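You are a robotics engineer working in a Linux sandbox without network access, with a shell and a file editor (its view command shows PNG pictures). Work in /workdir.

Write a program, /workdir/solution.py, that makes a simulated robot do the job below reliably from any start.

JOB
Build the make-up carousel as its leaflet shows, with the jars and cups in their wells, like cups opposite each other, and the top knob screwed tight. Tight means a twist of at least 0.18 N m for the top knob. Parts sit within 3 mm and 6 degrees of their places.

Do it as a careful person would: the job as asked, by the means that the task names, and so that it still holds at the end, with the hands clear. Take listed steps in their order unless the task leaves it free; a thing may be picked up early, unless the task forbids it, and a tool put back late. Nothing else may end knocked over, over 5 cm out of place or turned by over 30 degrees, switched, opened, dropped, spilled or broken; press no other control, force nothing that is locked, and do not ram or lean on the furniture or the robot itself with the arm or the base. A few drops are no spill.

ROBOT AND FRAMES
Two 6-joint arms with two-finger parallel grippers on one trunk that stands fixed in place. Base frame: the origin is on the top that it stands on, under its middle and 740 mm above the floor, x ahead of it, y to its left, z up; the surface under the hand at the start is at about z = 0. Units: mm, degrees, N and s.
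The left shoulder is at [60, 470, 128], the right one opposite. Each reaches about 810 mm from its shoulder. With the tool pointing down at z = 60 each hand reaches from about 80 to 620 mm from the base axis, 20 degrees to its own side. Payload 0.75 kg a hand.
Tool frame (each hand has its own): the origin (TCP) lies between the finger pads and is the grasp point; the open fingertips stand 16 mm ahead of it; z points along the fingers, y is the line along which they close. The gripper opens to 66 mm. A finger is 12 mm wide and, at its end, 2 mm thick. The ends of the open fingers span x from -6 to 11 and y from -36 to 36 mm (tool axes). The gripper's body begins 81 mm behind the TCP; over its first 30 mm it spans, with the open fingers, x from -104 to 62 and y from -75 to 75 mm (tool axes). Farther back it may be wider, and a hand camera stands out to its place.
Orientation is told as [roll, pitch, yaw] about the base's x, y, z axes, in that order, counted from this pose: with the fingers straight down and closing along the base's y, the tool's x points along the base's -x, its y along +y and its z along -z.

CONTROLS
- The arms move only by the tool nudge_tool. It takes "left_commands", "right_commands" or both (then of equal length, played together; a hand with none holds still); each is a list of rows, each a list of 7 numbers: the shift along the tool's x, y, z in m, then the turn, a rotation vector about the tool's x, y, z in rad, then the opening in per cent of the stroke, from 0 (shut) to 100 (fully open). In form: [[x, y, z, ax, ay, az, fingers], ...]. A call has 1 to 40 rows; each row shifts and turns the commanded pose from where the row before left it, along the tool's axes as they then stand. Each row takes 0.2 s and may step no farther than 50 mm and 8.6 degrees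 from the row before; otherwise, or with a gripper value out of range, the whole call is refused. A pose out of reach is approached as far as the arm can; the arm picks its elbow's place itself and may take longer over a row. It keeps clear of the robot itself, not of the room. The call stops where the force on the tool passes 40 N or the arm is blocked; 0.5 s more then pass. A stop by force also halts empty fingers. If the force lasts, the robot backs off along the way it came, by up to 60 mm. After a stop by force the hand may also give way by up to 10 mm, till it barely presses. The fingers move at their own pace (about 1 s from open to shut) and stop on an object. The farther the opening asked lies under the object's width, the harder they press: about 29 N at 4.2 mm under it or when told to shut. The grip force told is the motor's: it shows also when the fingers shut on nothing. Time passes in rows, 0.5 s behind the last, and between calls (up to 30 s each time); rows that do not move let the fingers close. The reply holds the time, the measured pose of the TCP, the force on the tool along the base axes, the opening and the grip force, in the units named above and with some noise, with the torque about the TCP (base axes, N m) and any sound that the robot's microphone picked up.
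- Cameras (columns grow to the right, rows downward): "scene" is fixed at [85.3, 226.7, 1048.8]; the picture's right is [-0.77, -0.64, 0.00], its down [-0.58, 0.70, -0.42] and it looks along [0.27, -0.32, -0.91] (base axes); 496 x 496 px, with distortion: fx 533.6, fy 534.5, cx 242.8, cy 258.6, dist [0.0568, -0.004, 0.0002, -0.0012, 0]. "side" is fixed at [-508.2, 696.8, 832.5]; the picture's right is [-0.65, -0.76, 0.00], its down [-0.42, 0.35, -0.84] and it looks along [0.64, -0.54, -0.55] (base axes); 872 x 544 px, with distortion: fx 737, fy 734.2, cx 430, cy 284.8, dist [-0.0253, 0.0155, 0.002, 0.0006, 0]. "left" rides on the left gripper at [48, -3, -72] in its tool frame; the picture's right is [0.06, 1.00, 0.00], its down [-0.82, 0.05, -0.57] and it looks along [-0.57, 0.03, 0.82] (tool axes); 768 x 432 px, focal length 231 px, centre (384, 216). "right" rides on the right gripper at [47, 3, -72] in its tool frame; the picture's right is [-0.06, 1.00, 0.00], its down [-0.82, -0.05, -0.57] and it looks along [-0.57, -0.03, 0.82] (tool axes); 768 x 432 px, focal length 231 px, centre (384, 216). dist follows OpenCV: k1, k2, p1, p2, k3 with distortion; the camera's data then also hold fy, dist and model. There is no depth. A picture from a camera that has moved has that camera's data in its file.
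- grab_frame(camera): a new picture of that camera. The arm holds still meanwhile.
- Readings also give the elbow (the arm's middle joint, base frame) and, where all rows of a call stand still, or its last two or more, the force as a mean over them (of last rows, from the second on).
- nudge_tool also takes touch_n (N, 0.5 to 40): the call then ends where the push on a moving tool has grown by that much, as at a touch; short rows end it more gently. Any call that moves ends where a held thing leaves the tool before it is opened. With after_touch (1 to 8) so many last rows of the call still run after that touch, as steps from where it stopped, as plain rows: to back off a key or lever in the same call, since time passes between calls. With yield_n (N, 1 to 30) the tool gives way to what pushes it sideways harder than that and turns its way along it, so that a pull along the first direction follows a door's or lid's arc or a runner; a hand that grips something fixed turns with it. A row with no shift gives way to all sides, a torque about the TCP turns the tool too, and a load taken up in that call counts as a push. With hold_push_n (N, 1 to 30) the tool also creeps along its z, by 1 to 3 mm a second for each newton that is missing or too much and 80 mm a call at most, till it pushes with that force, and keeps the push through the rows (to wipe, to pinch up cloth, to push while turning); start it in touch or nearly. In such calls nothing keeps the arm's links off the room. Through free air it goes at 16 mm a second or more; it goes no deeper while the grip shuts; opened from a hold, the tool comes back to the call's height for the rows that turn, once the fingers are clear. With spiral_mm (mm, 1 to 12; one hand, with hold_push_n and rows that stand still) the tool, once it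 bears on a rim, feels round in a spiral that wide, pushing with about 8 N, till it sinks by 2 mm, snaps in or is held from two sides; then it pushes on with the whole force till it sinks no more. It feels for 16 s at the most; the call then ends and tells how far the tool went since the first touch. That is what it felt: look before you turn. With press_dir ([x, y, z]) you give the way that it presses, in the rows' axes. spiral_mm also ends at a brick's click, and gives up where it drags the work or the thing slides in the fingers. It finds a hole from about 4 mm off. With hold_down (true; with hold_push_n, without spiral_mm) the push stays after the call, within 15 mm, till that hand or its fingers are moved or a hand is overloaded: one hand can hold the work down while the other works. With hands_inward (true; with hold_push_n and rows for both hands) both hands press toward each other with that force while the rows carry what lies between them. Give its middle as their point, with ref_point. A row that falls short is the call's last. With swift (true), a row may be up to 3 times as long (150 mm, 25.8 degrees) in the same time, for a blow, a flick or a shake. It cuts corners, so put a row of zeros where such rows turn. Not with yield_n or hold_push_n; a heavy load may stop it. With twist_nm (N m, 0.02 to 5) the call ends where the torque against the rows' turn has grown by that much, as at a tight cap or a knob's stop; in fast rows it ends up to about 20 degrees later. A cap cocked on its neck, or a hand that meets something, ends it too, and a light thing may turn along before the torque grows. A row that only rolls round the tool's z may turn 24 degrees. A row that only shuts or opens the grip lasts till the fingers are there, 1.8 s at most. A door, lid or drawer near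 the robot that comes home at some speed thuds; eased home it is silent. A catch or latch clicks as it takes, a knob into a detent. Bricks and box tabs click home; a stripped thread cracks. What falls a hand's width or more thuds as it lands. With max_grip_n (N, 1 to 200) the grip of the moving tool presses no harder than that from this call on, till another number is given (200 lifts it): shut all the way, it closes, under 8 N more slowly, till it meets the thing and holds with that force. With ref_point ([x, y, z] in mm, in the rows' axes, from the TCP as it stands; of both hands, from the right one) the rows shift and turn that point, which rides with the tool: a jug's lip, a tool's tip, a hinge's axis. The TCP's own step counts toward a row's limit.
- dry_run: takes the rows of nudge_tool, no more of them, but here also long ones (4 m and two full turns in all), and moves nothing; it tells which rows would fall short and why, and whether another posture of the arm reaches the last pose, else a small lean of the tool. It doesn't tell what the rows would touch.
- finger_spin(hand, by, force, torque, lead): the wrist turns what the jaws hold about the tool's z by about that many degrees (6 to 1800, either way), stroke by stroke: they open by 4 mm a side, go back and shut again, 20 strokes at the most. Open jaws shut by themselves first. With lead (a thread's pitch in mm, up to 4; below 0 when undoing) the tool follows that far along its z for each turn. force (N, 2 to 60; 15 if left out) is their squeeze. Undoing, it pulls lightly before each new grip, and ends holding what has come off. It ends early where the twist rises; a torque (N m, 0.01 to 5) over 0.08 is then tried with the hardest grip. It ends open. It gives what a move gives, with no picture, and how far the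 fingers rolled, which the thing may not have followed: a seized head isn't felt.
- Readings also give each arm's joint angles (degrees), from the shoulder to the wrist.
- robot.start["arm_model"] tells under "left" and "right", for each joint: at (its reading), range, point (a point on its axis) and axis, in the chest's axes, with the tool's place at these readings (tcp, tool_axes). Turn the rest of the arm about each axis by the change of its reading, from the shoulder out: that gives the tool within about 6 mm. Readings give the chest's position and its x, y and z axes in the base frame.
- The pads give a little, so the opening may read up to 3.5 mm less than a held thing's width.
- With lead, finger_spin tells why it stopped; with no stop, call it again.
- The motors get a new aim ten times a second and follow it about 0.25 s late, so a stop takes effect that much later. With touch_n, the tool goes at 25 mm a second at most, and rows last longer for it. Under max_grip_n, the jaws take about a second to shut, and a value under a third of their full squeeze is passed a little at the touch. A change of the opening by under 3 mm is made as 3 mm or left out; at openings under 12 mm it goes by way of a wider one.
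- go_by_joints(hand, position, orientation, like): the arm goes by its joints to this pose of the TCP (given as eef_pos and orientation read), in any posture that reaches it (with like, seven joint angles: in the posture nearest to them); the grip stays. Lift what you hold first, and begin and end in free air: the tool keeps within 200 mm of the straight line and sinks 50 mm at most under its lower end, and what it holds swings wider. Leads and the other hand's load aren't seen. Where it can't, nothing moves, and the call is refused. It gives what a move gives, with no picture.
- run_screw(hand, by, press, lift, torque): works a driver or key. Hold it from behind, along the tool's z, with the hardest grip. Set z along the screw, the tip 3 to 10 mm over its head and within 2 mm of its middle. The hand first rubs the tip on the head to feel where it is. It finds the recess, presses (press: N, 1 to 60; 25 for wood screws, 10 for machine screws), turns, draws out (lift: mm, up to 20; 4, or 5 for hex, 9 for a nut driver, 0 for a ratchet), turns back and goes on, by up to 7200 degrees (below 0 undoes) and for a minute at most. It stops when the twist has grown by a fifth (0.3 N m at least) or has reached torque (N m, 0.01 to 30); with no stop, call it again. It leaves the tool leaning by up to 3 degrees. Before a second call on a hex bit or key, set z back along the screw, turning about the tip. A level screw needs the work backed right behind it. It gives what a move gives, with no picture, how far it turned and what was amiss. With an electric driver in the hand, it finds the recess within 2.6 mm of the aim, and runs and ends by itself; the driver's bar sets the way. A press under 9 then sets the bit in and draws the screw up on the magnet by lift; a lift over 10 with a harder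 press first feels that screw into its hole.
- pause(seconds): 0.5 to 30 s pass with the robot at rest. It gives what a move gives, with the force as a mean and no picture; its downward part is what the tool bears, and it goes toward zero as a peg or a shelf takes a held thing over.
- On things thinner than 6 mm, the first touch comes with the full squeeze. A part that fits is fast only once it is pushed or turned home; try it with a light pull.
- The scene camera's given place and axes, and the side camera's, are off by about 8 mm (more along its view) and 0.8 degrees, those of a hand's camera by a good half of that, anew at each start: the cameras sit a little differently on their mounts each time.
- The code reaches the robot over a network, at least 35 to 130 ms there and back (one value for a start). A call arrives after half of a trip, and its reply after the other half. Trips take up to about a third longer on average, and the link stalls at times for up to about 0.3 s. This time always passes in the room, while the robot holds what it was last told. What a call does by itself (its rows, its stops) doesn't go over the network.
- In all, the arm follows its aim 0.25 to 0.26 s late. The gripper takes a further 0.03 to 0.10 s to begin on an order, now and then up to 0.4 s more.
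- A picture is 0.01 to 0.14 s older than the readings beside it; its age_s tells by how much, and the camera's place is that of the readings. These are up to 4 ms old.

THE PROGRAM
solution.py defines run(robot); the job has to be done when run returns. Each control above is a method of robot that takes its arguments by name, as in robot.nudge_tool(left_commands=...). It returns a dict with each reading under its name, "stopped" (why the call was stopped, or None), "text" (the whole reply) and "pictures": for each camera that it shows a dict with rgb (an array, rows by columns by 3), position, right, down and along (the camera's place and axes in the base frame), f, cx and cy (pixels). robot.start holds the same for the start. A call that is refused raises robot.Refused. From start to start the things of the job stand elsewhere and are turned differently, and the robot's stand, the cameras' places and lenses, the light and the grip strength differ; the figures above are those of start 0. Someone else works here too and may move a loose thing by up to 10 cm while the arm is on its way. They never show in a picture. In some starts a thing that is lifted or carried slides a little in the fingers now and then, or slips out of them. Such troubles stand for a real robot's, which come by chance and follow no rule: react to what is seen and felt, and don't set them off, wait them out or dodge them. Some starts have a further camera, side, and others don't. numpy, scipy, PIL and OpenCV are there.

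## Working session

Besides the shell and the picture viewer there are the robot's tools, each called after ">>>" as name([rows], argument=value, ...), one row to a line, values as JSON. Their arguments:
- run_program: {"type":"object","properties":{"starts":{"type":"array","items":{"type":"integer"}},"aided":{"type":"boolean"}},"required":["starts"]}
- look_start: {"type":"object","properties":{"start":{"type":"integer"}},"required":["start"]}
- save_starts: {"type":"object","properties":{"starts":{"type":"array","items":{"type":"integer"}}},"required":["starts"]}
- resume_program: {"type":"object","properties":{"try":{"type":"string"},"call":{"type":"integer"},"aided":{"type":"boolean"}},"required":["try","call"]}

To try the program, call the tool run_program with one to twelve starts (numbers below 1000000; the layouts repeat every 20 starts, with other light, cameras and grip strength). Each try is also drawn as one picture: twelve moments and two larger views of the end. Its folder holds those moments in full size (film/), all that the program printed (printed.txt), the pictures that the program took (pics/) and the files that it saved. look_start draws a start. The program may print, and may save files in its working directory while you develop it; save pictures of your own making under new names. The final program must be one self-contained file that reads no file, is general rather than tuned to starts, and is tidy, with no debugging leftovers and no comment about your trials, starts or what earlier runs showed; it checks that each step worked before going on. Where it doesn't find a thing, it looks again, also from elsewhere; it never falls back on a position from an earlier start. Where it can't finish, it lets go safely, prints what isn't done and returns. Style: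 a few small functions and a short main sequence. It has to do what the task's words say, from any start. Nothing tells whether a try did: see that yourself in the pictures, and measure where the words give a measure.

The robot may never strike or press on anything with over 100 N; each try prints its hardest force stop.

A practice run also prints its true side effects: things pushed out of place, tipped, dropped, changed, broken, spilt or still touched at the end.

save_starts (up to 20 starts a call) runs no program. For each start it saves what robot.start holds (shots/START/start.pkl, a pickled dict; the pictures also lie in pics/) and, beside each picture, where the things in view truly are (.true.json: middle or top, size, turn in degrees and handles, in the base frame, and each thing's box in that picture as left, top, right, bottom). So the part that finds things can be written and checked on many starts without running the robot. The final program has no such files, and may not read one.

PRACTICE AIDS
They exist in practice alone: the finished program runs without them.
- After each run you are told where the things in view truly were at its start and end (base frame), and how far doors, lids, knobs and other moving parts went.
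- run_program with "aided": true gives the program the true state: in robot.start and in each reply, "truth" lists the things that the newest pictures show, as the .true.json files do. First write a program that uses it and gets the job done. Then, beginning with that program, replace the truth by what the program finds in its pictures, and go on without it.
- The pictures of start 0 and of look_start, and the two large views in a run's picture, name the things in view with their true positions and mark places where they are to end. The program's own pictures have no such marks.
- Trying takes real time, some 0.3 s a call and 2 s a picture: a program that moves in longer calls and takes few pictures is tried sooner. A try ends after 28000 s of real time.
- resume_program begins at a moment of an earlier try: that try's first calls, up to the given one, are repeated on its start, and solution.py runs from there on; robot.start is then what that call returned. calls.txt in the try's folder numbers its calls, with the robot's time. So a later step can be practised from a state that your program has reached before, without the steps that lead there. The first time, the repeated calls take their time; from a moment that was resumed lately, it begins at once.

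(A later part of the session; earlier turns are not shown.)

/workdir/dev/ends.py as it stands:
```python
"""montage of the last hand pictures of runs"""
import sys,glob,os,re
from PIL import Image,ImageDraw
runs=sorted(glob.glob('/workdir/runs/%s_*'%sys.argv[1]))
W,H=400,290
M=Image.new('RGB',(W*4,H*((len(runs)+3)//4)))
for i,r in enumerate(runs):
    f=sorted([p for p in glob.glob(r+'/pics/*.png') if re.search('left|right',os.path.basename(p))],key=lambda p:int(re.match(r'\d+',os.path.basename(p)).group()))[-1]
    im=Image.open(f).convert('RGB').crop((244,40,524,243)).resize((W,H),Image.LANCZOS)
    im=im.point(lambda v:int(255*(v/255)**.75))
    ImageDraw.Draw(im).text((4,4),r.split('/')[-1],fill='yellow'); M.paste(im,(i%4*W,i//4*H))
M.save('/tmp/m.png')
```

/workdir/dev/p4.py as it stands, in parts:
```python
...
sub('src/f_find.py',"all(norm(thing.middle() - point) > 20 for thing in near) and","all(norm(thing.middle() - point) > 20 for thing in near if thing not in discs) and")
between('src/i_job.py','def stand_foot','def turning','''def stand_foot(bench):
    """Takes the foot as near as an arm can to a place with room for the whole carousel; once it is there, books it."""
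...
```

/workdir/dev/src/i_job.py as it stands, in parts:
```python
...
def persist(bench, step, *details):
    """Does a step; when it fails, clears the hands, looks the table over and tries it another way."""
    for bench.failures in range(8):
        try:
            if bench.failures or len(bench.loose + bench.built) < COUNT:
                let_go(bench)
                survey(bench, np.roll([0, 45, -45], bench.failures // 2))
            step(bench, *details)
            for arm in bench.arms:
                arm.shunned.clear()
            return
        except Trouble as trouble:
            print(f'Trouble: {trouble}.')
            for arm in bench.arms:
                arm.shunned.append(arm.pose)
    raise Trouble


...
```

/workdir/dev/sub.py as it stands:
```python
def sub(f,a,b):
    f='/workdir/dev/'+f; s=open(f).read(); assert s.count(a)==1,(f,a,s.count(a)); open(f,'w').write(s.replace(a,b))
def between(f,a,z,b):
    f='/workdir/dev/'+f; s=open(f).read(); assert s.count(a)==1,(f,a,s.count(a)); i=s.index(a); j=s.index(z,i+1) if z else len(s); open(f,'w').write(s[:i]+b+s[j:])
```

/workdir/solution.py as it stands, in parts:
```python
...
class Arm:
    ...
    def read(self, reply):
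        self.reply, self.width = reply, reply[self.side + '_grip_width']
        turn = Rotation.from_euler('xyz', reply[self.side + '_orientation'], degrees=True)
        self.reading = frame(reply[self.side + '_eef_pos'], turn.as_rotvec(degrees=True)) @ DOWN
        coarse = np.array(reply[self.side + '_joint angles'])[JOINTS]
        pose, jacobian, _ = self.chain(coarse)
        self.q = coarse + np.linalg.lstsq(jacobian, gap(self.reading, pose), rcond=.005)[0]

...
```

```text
truly, at the start (base frame, mm): carousel foot middle [445.0, -95.0, 91.0], turned -88.0 degrees; bearing ring middle [175.0, 121.0, 5.0], turned 67.0 degrees; spacer sleeve middle [428.0, 333.0, 16.0], turned 17.0 degrees; collar middle [378.0, 14.0, 13.0], turned -22.0 degrees; large tier middle [425.0, 140.0, 39.0], turned -90.0 degrees; small tier middle [404.0, -304.0, 29.0], turned -92.0 degrees; divider middle [365.0, -435.0, 31.0], turned -90.0 degrees; powder jar middle [280.0, 45.0, 23.0], turned -90.0 degrees; tall cup middle [292.0, -199.0, 27.0], turned -11.0 degrees; divider middle [410.0, -435.0, 31.0], turned -90.0 degrees; powder jar middle [307.0, -46.0, 23.0], turned 85.0 degrees; low cup middle [373.0, -202.0, 21.0], turned -6.0 degrees; divider middle [455.0, -435.0, 31.0], turned -90.0 degrees; powder jar middle [280.0, 175.0, 23.0], turned -90.0 degrees; tall cup middle [195.0, -415.0, 19.0], turned 143.0 degrees; divider middle [500.0, -435.0, 31.0], turned -90.0 degrees
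truly, at the end (base frame, mm): carousel foot middle [154.0, 3.0, 83.0], turned 27.0 degrees; bearing ring middle [154.0, 3.0, 19.0], turned 95.0 degrees; spacer sleeve middle [154.0, 3.0, 94.0], turned 107.0 degrees; collar middle [154.0, 3.0, 148.0], turned 108.0 degrees; large tier middle [154.0, 2.0, 55.0], turned 0.0 degrees; small tier middle [154.0, 3.0, 123.0], turned 1.0 degrees; divider middle [153.0, 51.0, 48.0], turned -90.0 degrees; powder jar middle [193.0, 42.0, 42.0], turned -24.0 degrees; tall cup middle [124.0, 34.0, 125.0], turned 44.0 degrees; divider middle [104.0, 2.0, 48.0], turned 0.0 degrees; powder jar middle [194.0, -37.0, 42.0], turned -20.0 degrees; low cup middle [184.0, 33.0, 119.0], turned -1.0 degrees; divider middle [154.0, -49.0, 48.0], turned -90.0 degrees; powder jar middle [115.0, 41.0, 42.0], turned -53.0 degrees; tall cup middle [185.0, -27.0, 125.0], turned 77.0 degrees; divider middle [203.0, 3.0, 48.0], turned -180.0 degrees
rip 29.00 22.00
 stroke 0.66 176.09 ft 0.08
   sight #874 [-0.1 -0.2 -0.9 -0.0 0.0 0.0] 0.91 1.00
   settle 3 [-0.3 0.4 -1.3]
   grip 28.40 22.10
 stroke 0.66 175.21 ft 0.07
   sight #893 [0.0 0.0 -0.5 -0.0 0.0 0.0] 0.91 1.00
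   settle 3 [-0.3 0.9 -1.4]
   grip 29.00 22.00
 stroke 0.72 174.68 ft 0.08
   sight #912 [-0.1 0.4 -0.7 0.0 0.1 0.0] 0.89 1.00
   settle 4 [0.1 0.8 -0.7]
   grip 28.40 21.30
 stroke 0.84 173.94 ft 0.09
   sight #960 [-0.1 -0.0 -0.4 0.1 0.0 -0.0] 0.88 1.00
   settle 2 [0.8 -0.0 -0.8]
   grip 29.00 21.80
 stroke 0.66 173.50 ft 0.07
   sight #978 [0.2 -0.1 -0.5 0.0 -0.0 0.0] 0.89 1.00
   settle 2 [-0.3 0.4 1.8]
   grip 28.40 21.70
 stroke 0.71 173.00 ft 0.07
   sight #996 [-0.1 -0.1 -0.7 -0.0 0.1 0.0] 0.89 1.00
   settle 2 [0.4 0.3 2.2]
   grip 29.00 22.30
 stroke 1.00 172.26 ft 0.10
   sight #1014 [0.0 -0.0 -0.4 -0.0 0.0 0.0] 0.88 1.00
   settle 2 [0.5 0.3 -0.4]
   grip 28.10 22.30
 stroke 2.28 171.89 ft 0.30
   sight #1025 [0.4 -0.5 0.3 -0.1 -0.0 0.0] 0.86 1.00
The carousel is built and its knob is tight.



................................................................................................................................................................................................................................................................................................................................................................................................................................................................................................................................................................................................................................................................................................................................................................................................................................................................................................................................................................................................................................................................................................................................................................................................................................................
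SUMMARY t 2011.3 cpu 224 steps 20
215#94 held foot [-8.1 4.0 -0.6 2.0 4.3 0.0] 0.96
258#116 insert bearing ring: the carousel is no longer there
1343#664 rearrange low cup [253.1 -479.3 7.7] 31.45
1378#678 held low cup [-0.9 0.3 -4.6 0.3 0.2 -0.0] 0.77

start 135: the program ran to its end; ended at 2429 s after 1238 calls; force stops 0; side effects: none; picture: runs/042_start135/film.png
truly, at the start (base frame, mm): carousel foot middle [402.0, 37.0, 91.0], turned -173.0 degrees; bearing ring middle [350.0, 390.0, 13.0], turned -90.0 degrees; spacer sleeve middle [400.0, 395.0, 16.0], turned 92.0 degrees; collar middle [286.0, -52.0, 13.0], turned -65.0 degrees; large tier middle [425.0, 240.0, 39.0], turned -90.0 degrees; small tier middle [417.0, -187.0, 29.0], turned -117.0 degrees; divider middle [365.0, -335.0, 31.0], turned -90.0 degrees; powder jar middle [272.0, 119.0, 23.0], turned 179.0 degrees; tall cup middle [290.0, -115.0, 27.0], turned -90.0 degrees; divider middle [410.0, -335.0, 31.0], turned -90.0 degrees; powder jar middle [303.0, 199.0, 23.0], turned 95.0 degrees; low cup middle [290.0, -183.0, 21.0], turned -90.0 degrees; divider middle [455.0, -335.0, 31.0], turned -90.0 degrees; powder jar middle [300.0, 277.0, 23.0], turned 173.0 degrees; tall cup middle [153.0, -347.0, 19.0], turned 55.0 degrees; divider middle [500.0, -335.0, 31.0], turned -90.0 degrees
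truly, at the end (base frame, mm): carousel foot middle [157.0, 7.0, 83.0], turned -84.0 degrees; bearing ring middle [157.0, 7.0, 19.0], turned 178.0 degrees; spacer sleeve middle [158.0, 7.0, 94.0], turned 7.0 degrees; collar middle [157.0, 7.0, 148.0], turned -13.0 degrees; large tier middle [157.0, 6.0, 55.0], turned -135.0 degrees; small tier middle [158.0, 7.0, 123.0], turned -45.0 degrees; divider middle [192.0, -28.0, 48.0], turned 135.0 degrees; powder jar middle [157.0, -49.0, 42.0], turned 148.0 degrees; tall cup middle [200.0, 7.0, 125.0], turned -146.0 degrees; divider middle [193.0, 41.0, 48.0], turned -135.0 degrees; powder jar middle [102.0, 7.0, 42.0], turned -72.0 degrees; low cup middle [157.0, 50.0, 119.0], turned -60.0 degrees; divider middle [122.0, -28.0, 48.0], turned 44.0 degrees; powder jar middle [213.0, 6.0, 42.0], turned 73.0 degrees; tall cup middle [115.0, 8.0, 125.0], turned -8.0 degrees; divider middle [123.0, 41.0, 48.0], turned 135.0 degrees
.2 -0.9]
   grip 28.10 24.00
 stroke 0.67 173.02 ft 0.07
   sight #1174 [0.2 -0.3 -0.9 0.0 0.1 -0.0] 0.87 1.00
   settle 4 [0.7 -0.2 -0.3]
   grip 29.20 23.60
 stroke 2.11 172.08 ft 0.29
   sight #1201 [0.6 0.2 -0.4 -0.1 0.0 0.0] 0.84 1.00
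   settle 1 [-0.2 -0.4 -2.7]
   grip 28.40 24.00
 stroke 1.81 171.68 ft 0.26
   sight #1212 [-0.0 0.3 -0.3 0.6 0.2 -0.0] 0.73 1.00
   settle 2 [0.1 0.6 0.4]
   grip 28.10 24.20
 stroke 2.13 171.61 ft 0.34
   sight #1233 [-3.1 3.4 1.0 -0.1 0.0 -0.0] 0.79 1.00
The carousel is built and its knob is tight.



................................................................................................................................................................................................................................................................................................................................................................................................................................................................................................................................................................................................................................................................................................................................................................................................................................................................................................................................................................................................................................................................................................................................................................................................................................................
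SUMMARY t 2428.6 cpu 332 steps 20
248#118 survey 40 lacks
276#132 held foot [-4.3 2.3 -0.4 1.2 3.1 -0.1] 0.94
424#207 held divider [-0.0 -0.3 -2.7 -1.4 -0.6 0.5] 0.92
571#278 held divider [-0.4 1.1 -4.4 -1.3 -0.8 0.3] 1.00
642#314 held divider [0.4 0.6 -5.5 -2.7 0.8 0.8] 0.97
767#372 insert powder jar: the left arm was stopped: stopped in row 5 (left hand): the held thing left the tool; the commanded pose is no
909#451 survey 28 lacks
909#451 rearrange powder jar [318.6 197.2 24.6] 91.12
951#467 set down: the left arm was stopped: stopped in row 6 (left hand): the held thing left the tool; the commanded pose is no
1169#584 survey 42 lacks
1224#612 rearrange powder jar [398.1 190.8 24.6] 89.21
1787#888 rearrange top knob [284.3 -4.1 8.0] 0.00
```

```bash
cd /workdir/dev; python3 ends.py 042; grep -n -A62 "pick spacer sleeve" ../runs/042_start131/printed.txt | cut -c1-150 | head -80
```

```text
210: pick spacer sleeve left [425.5 422.9 8.0] tilt 0.00 lean 24.00 yaw 80.00 t 913.50
211-   sight #436 [-0.1 0.3 -0.2 0.1 0.0 0.0] 1.00 1.00
212-   settle 2 [0.2 0.4 0.0]
213-   sight #440 [0.3 0.2 -0.2 -0.0 0.1 0.0] 0.96 1.00
214-   move [-0.8 -0.0 0.4] [3.0 -0.8 -0.4]
215-   grip 23.80 33.30
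216- insert [164.4 -4.8 86.0] yaw -68.06
217-   held 23.8 #448 [0.2 -0.3 0.3 -0.3 -0.5 0.0] 0.97 0.67
218-   base #448 [0.2 -0.3 0.4 -0.0 0.0 0.3] 0.96 0.25
219-   settle 4 [0.1 -0.2 1.1]
220-   move [0.7 -1.5 8.5] [0.3 2.8 1.5]
221-   held 23.8 #455 [-0.1 0.3 0.1 2.5 1.4 -0.0] 0.95 0.66
222-   base #455 [0.3 -0.2 0.5 -0.1 0.0 -0.3] 0.96 0.27
223-   settle 3 [-0.0 -0.2 -0.2]
224-   move [0.6 -1.3 8.4] [-0.6 3.1 9.1]
225-   held 23.8 #461 [0.0 0.2 0.1 0.8 -0.6 -0.0] 0.92 0.66
226-   base #461 [-0.6 -0.2 0.3 -0.1 0.0 0.5] 0.95 0.26
227-   settle 2 [-0.0 0.0 -0.8]
228-   move [1.3 -2.1 9.6] [-0.6 4.0 9.1]
229-   held 23.6 #466 [-0.3 0.9 0.4 4.2 1.4 -0.0] 0.84 0.64
230-   base #466 [0.5 0.2 0.2 -0.0 0.0 -0.3] 0.94 0.24
231-   settle 7 [-0.1 -0.1 1.3]
232-   move [-0.5 -3.3 9.1] [-0.7 1.6 4.4]
233-   held 23.6 #476 [-0.2 0.2 -0.0 2.4 1.6 -0.0] 0.91 0.64
234-   base #476 [-0.2 -0.4 0.3 -0.1 0.0 -0.3] 0.94 0.23
235-   settle 6 [0.1 -0.3 -0.3]
236-   move [0.3 -2.4 10.2] [-1.8 4.0 8.9]
237-   held 23.4 #485 [-0.2 0.3 0.1 0.6 0.4 -0.0] 0.90 0.64
238-   base #485 [-0.4 -0.2 0.3 -0.1 0.0 0.8] 0.94 0.22
239-   settle 4 [0.2 -0.0 -1.1]
240-   move [0.8 -1.4 0.7] [1.0 0.0 -0.9]
241-   move [1.6 -2.1 3.3] [0.4 1.7 1.1]
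242-!! 1033#491 spacer sleeve x6
243-   base #494 [0.1 -0.3 0.1 0.1 -0.0 -0.0] 0.82 0.20
244-   seated #494 [0.1 0.0 0.7 -2.7 -1.3 -0.0] 0.70 0.67
245-STEP 12 call 496 t 1040.90
246- plan small tier -1.69 0 cpu 0.26
247-   base #503 [0.3 0.9 0.0 0.0 -0.0 1.3] 0.98 0.31
248- pick small tier right [439.7 -187.0 8.0] tilt 0.00 lean 0.00 yaw 29.89 t 1054.40
249-   sight #507 [-0.1 -0.1 -0.3 -0.1 0.1 -0.1] 0.94 0.85
250-   settle 2 [-0.4 -1.0 1.1]
251-   sight #511 [-0.1 0.3 0.2 0.2 0.1 0.1] 0.89 0.77
252-   move [-0.4 0.2 1.5] [-0.8 -1.6 -0.8]
253-   grip 21.30 33.10
254- insert [164.5 -5.4 102.0] yaw 64.17
255-   held 21.3 #518 [-0.1 -0.3 0.3 -0.1 0.0 0.1] 0.81 0.57
256-   base #518 [0.0 0.0 0.0 0.0 0.0 0.0] 0.00 0.00
257-   settle 7 [0.1 1.3 -0.7]
258-   move [-0.1 1.4 -1.9] [1.3 2.3 -1.0]
259-   move [-0.1 1.0 3.3] [0.4 1.7 6.8]
260-   seated #530 [-0.3 1.1 0.3 0.2 0.1 0.0] 0.88 0.90
261-STEP 13 call 532 t 1109.50
262- plan tall cup -1.75 0 cpu 1.18
263- pick tall cup right [288.7 -126.9 8.0] tilt 0.00 lean 0.00 yaw 60.01 t 1109.50
264-   sight #536 [0.3 0.4 -0.3 -0.1 -0.0 -0.0] 0.95 1.00
265-   settle 1 [-0.9 -0.0 -1.0]
266-   sight #539 [-0.1 0.2 -0.2 -0.1 -0.0 -0.0] 0.92 1.00
267-   move [-1.1 -0.1 -0.6] [0.6 0.3 0.0]
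268-   grip 33.10 15.90
269- insert [172.2 37.9 106.0] yaw 79.31
270-   held 33.1 #546 [-0.1 0.0 0.1 -0.1 0.0 -0.0] 0.96 0.62
271-   base #546 [-0.0 -0.3 0.4 -0.0 -0.0 -0.0] 0.79 0.50
272-   settle 7 [0.4 -0.7 1.6]
```

View /tmp/m.png

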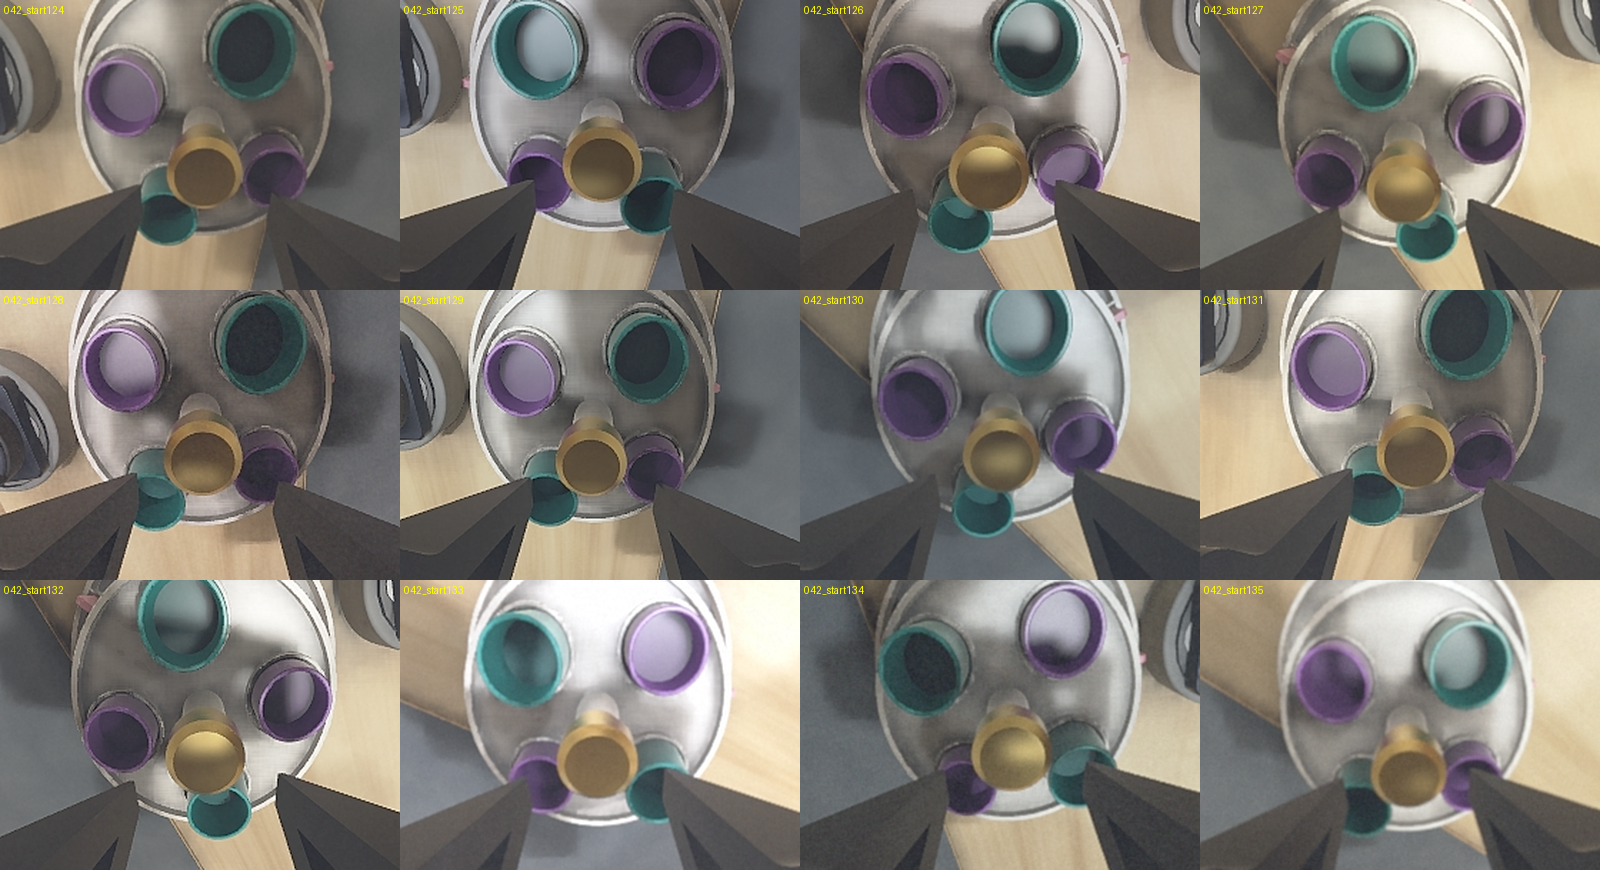

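```bash
cd /workdir/runs; for s in 125 134; do grep -n -B18 -A22 "^Trouble: the carousel" 042_start$s/printed.txt | grep -v "   move\|   settle" | cut -c1-140; echo; done; head -8 042_start135/printed.txt | cut -c1-420
```

```text
10-   grip 7.40 32.50
11- set down [153.0 3.0 0.0]
12-   held 7.4 #94 [0.3 0.3 -0.3 -0.1 -0.1 -0.0] 0.89 0.59
15-   sight #99 [-1.6 -0.7 0.3 0.2 0.3 -0.1] 0.88 0.75
16-STEP 1 call 99 t 220.00
17- plan bearing ring -1.18 0 cpu 1.08
18- pick bearing ring left [165.8 191.8 0.0] tilt 0.00 lean 0.00 yaw -59.97 t 220.00
19-   sight #106 [0.2 -0.5 -0.4 0.0 -0.0 0.0] 0.85 1.00
21-   sight #109 [0.2 -0.2 -0.1 0.0 0.0 0.0] 0.84 1.00
23-   grip 45.60 33.30
24- insert [151.4 2.6 14.0] yaw -68.16
25-   held 45.6 #116 [0.0 0.2 0.3 -0.2 -0.2 0.0] 0.89 0.84
26-   base #116 [0.1 0.0 -0.0 -0.0 -0.0 0.0] 0.07 0.58
27-!! 248#116 insert bearing ring: the carousel is no longer there
28:Trouble: the carousel is no longer there.
29- set down [342.0 3.0 8.0]
30-   held 45.6 #121 [-0.0 0.2 0.3 0.0 1.2 -0.0] 0.75 0.83
33-   sight #126 [0.6 0.1 -0.4 0.1 0.1 -0.0] 0.78 1.00
34-survey 14 pictures [238.5 -505.5] [517.5 331.5] lar(420,137,8) sma(431,-286,8) div(444,-436,11) div(355,-436,11) div(399,-435,11) div(491
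35- pick foot left [102.6 67.3 0.0] tilt 0.00 lean 0.00 yaw -88.18 t 325.00
36-   sight #172 [0.1 0.3 -0.0 0.4 0.1 -0.1] 0.90 0.97
38-   sight #175 [-0.1 -0.3 0.3 -0.3 -0.0 -0.1] 0.93 0.88
40-   grip 7.40 33.10
41- set down [153.0 3.0 0.0]
42-   held 7.4 #182 [0.1 -0.5 -0.2 -0.3 -0.1 0.0] 0.96 0.63
45-   sight #187 [-0.3 0.2 -1.2 0.3 0.3 -0.1] 0.88 0.92
46- plan bearing ring -1.71 0 cpu 1.57
47- pick bearing ring left [342.0 3.8 8.0] tilt 0.00 lean 0.00 yaw -60.00 t 381.30
48-   sight #191 [0.6 -1.0 -0.8 0.1 0.1 0.0] 0.81 1.00
50-   sight #194 [-0.0 0.1 0.3 0.0 0.1 0.0] 0.83 1.00

11- set down [162.0 3.0 0.0]
12-   held 7.6 #94 [-8.1 4.0 -0.6 2.0 4.3 0.0] 0.96 0.66
13-!! 215#94 held foot [-8.1 4.0 -0.6 2.0 4.3 0.0] 0.96
16-   sight #99 [-0.3 -0.1 -0.5 -0.2 -0.5 -0.1] 0.88 0.68
17-STEP 1 call 99 t 223.80
18- plan bearing ring -1.31 0 cpu 1.04
19- pick bearing ring left [182.8 120.3 0.0] tilt 0.00 lean 0.00 yaw -79.95 t 223.80
20-   sight #106 [-0.2 -2.0 -1.2 0.1 -0.0 0.0] 0.79 1.00
22-   sight #109 [0.3 -0.3 0.1 0.1 -0.0 0.0] 0.80 1.00
24-   grip 46.90 21.70
25- insert [162.8 0.5 14.0] yaw -85.28
26-   held 46.9 #116 [0.2 -0.2 -0.4 -0.2 0.1 -0.0] 0.81 0.86
27-   base #116 [0.0 0.0 0.0 0.0 0.0 0.0] 0.00 0.43
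28-!! 258#116 insert bearing ring: the carousel is no longer there
29:Trouble: the carousel is no longer there.
30- set down [126.0 156.0 0.0]
31-   held 46.9 #121 [-0.0 -0.1 -0.1 -0.1 -0.3 -0.0] 0.69 0.86
34-   sight #126 [-0.1 0.5 -1.2 -0.0 -0.0 0.0] 0.77 1.00
35-survey 14 pictures [253.5 -502.5] [532.5 334.5] lar(432,139,8) sma(411,-303,8) div(462,-435,11) div(418,-435,11) div(372,-435,11) div(503
36- pick foot right [128.3 -83.9 0.0] tilt 0.00 lean 0.00 yaw 71.04 t 337.00
37-   sight #169 [0.7 0.5 -0.2 -0.2 0.2 -0.1] 0.90 0.98
39-   sight #172 [-0.2 0.2 -0.2 -0.0 0.1 -0.1] 0.90 0.89
41-   grip 7.60 22.10
42- set down [162.0 3.0 0.0]
43-   held 7.6 #179 [0.2 0.3 -0.1 -0.2 0.1 0.0] 0.91 0.68
46-   sight #184 [-1.1 -2.3 -0.3 -0.1 0.3 -0.1] 0.83 0.93
47- plan bearing ring -1.27 0 cpu 1.55
48- pick bearing ring left [125.4 158.5 0.0] tilt 0.00 lean 0.00 yaw -79.99 t 397.90
49-   sight #191 [0.5 -1.6 -1.2 -0.0 -0.1 0.0] 0.70 1.00
51-   sight #194 [-0.2 -0.2 0.2 0.1 -0.1 0.0] 0.78 1.00

STEP 0 call 2 t 1.60
calibrated 21 0.38
calibrated 28 0.58
survey 40 pictures [244.5 -406.5] [523.5 430.5] lar(425,234,8) sma(414,-191,8) foo(383,-19,8) div(451,-339,11) div(361,-339,11) div(406,-339,11) div(496,-339,11) rin(351,384,8) tal(288,-119,8) low(288,-187,8) low(291,-405,8) jar(271,114,8) jar(303,193,8) jar(251,331,8) jar(300,272,8) kno(283,-5,8) sle(401,389,8) col(284,-56,8) tal(149,-350,0)
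!! 248#118 survey 40 lacks
 pick foot right [383.6 -19.7 8.0] tilt 0.00 lean 24.00 yaw 58.91 t 248.80
   sight #122 [1.1 1.8 0.0 -1.6 1.4 0.0] 0.91 0.68
   settle 1 [0.9 0.7 2.1]
```

```bash
cd /workdir/dev; python3 - <<'E'
from sub import *
sub('src/i_job.py','''        except Trouble as trouble:
''','''        except (Trouble, ValueError) as trouble:        # the latter: a search or a fit with nothing to go on
''')
E
cat src/*.py > ../solution.py; cd ..; python3 - <<'E'
import ast,re,collections
s=open('solution.py').read(); t=ast.parse(s)
names=collections.Counter(re.findall(r'[A-Za-z_]\w*',s))
defs=[n.name for n in ast.walk(t) if isinstance(n,(ast.FunctionDef,ast.ClassDef))]+[n.id for b in t.body if isinstance(b,ast.Assign) for x in b.targets for n in ast.walk(x) if isinstance(n,ast.Name)]+[a.asname or a.name for n in t.body if isinstance(n,(ast.Import,ast.ImportFrom)) for a in n.names]
print('used once:',[d for d in defs if names[d]<2])
L=s.split('\n'); print(len(L),'lines; longest',max(map(len,L)))
F=sorted(((n.end_lineno-n.lineno+1,n.name) for n in ast.walk(t) if isinstance(n,ast.FunctionDef)),reverse=True); print(len(F),F[:8])
print([i for i in range(len(L)-3) if L[i]==L[i+1]==L[i+2]==''])
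E
grep -n "open(\|pickle\|truth\|print(\|import " solution.py; grep -n -i "#.*\(start\|trial\|run \|earlier\)" solution.py; grep -n -B3 "^# -----" solution.py | head -70
```

```text
used once: ['run']
1511 lines; longest 140
153 [(30, 'calibrate'), (29, 'edges'), (27, 'build_in'), (24, 'locate'), (24, 'learn'), (22, 'stroke'), (22, 'insert'), (19, '__init__')]
[72, 626]
2:import contextlib
3:import functools
4:import itertools
5:import warnings
7:import cv2
8:import numpy as np
9:from scipy.ndimage import maximum_filter, maximum_filter1d, uniform_filter
10:from scipy.signal import fftconvolve
11:from scipy.spatial import KDTree, distance_matrix
12:from scipy.spatial.transform import Rotation
1493:            print(f'Trouble: {trouble}.')
1505:        print('The carousel is built and its knob is tight.')
1507:        print('Not done:', *(f'{part.name},' for part in PARTS if lacks(bench.built, part)), 'tightening the knob.')
19-    """A step did not work out."""
20-
21-
22:# ---------------------------------------------------------------- poses (4 x 4 matrices)
--
73-
74-
75-
76:# ---------------------------------------------------------------- an arm
--
276-    def look(self):
277-        return View(self, self.robot.grab_frame(camera=self.side)['pictures'][self.side])
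278-
279:# ---------------------------------------------------------------- pictures and outlines
--
399-    return likeliest([Fit(views, part, guess, spread, (6, 4, 3, 2, 1.5), start) for start in starts], guess)
400-
401-
402:# ---------------------------------------------------------------- the parts (origin: middle of the underside)
--
585-def lacks(things, part):
586-    return sum(thing.part is part for thing in things) < part.count
587-
588:# ---------------------------------------------------------------- learning the arms' errors
--
627-
628-
629-
630:# ---------------------------------------------------------------- keeping clear of things
--
713-    return points[np.isclose(points, low)[:, :2].any(1) | np.isclose(points, high).any(1)]
714-
715-
716:# ---------------------------------------------------------------- finding the parts
--
847-    return found
848-
849-
850:# ---------------------------------------------------------------- the bench
--
1015-            break
1016-
1017-
1018:# ---------------------------------------------------------------- handling a part
--
1197-    raise Trouble(f'no hand could take the {thing.part.name} as it lay')
1198-
1199-
1200:# ---------------------------------------------------------------- the steps of the leaflet
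--
1461-        raise Trouble('the top knob is not tight')
1462-
1463-
1464:# ---------------------------------------------------------------- the job
```

```bash
cd /workdir/dev; python3 - <<'E'
import glob
for i,f in enumerate(sorted(glob.glob('src/*.py'))):
    s=open(f).read().strip('\n')+'\n'
    open(f,'w').write(('\n\n' if i else '')+s)
E
cat src/*.py > ../solution.py; cp -r src src_bak11; cd ..; python3 -c "
import solution as s; print(s.COUNT, s.run)"; rm -rf __pycache__; grep -c "" solution.py; tail -48 solution.py; md5sum solution.py
```

```text
19 <function run at 0x7f2d36180ea0>
1510

# ---------------------------------------------------------------- the job

def let_go(bench):
    """Puts down whatever is held, and takes both hands clear."""
    for arm in bench.arms:
        arm.press = 0
        arm.synchronise()
        if arm.part and arm.grips():
            plan = onto_table(bench, Thing(arm.part, arm.source), [(0, arm, inv(arm.held))])
            set_down(bench, arm, plan[2] if plan else arm.source)
        if arm.opening == 0:
            arm.grip(arm.width + 12)
            arm.hold(None)
    for arm in sorted(bench.arms, key=lambda arm: abs(arm.pose[1, 3])):
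        bench.park(arm)


def persist(bench, step, *details):
    """Does a step; when it fails, clears the hands, looks the table over and tries it another way."""
    for bench.failures in range(8):
        try:
            if bench.failures or len(bench.loose + bench.built) < COUNT:
                let_go(bench)
                survey(bench, np.roll([0, 45, -45], bench.failures // 2))
            step(bench, *details)
            for arm in bench.arms:
                arm.shunned.clear()
            return
        except (Trouble, ValueError) as trouble:        # the latter: a search or a fit with nothing to go on
            print(f'Trouble: {trouble}.')
            for arm in bench.arms:
                arm.shunned.append(arm.pose)
    raise Trouble


def run(robot):
    bench = Bench(robot)
    try:
        for count in range(COUNT):
            persist(bench, advance, count + 1)
        persist(bench, tighten)
        print('The carousel is built and its knob is tight.')
    except Trouble:
        print('Not done:', *(f'{part.name},' for part in PARTS if lacks(bench.built, part)), 'tightening the knob.')
    for _ in range(3):
        with contextlib.suppress(Trouble):
            return let_go(bench)
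4ebce2d6eb036bf18a88914801f1eedb  solution.py
```

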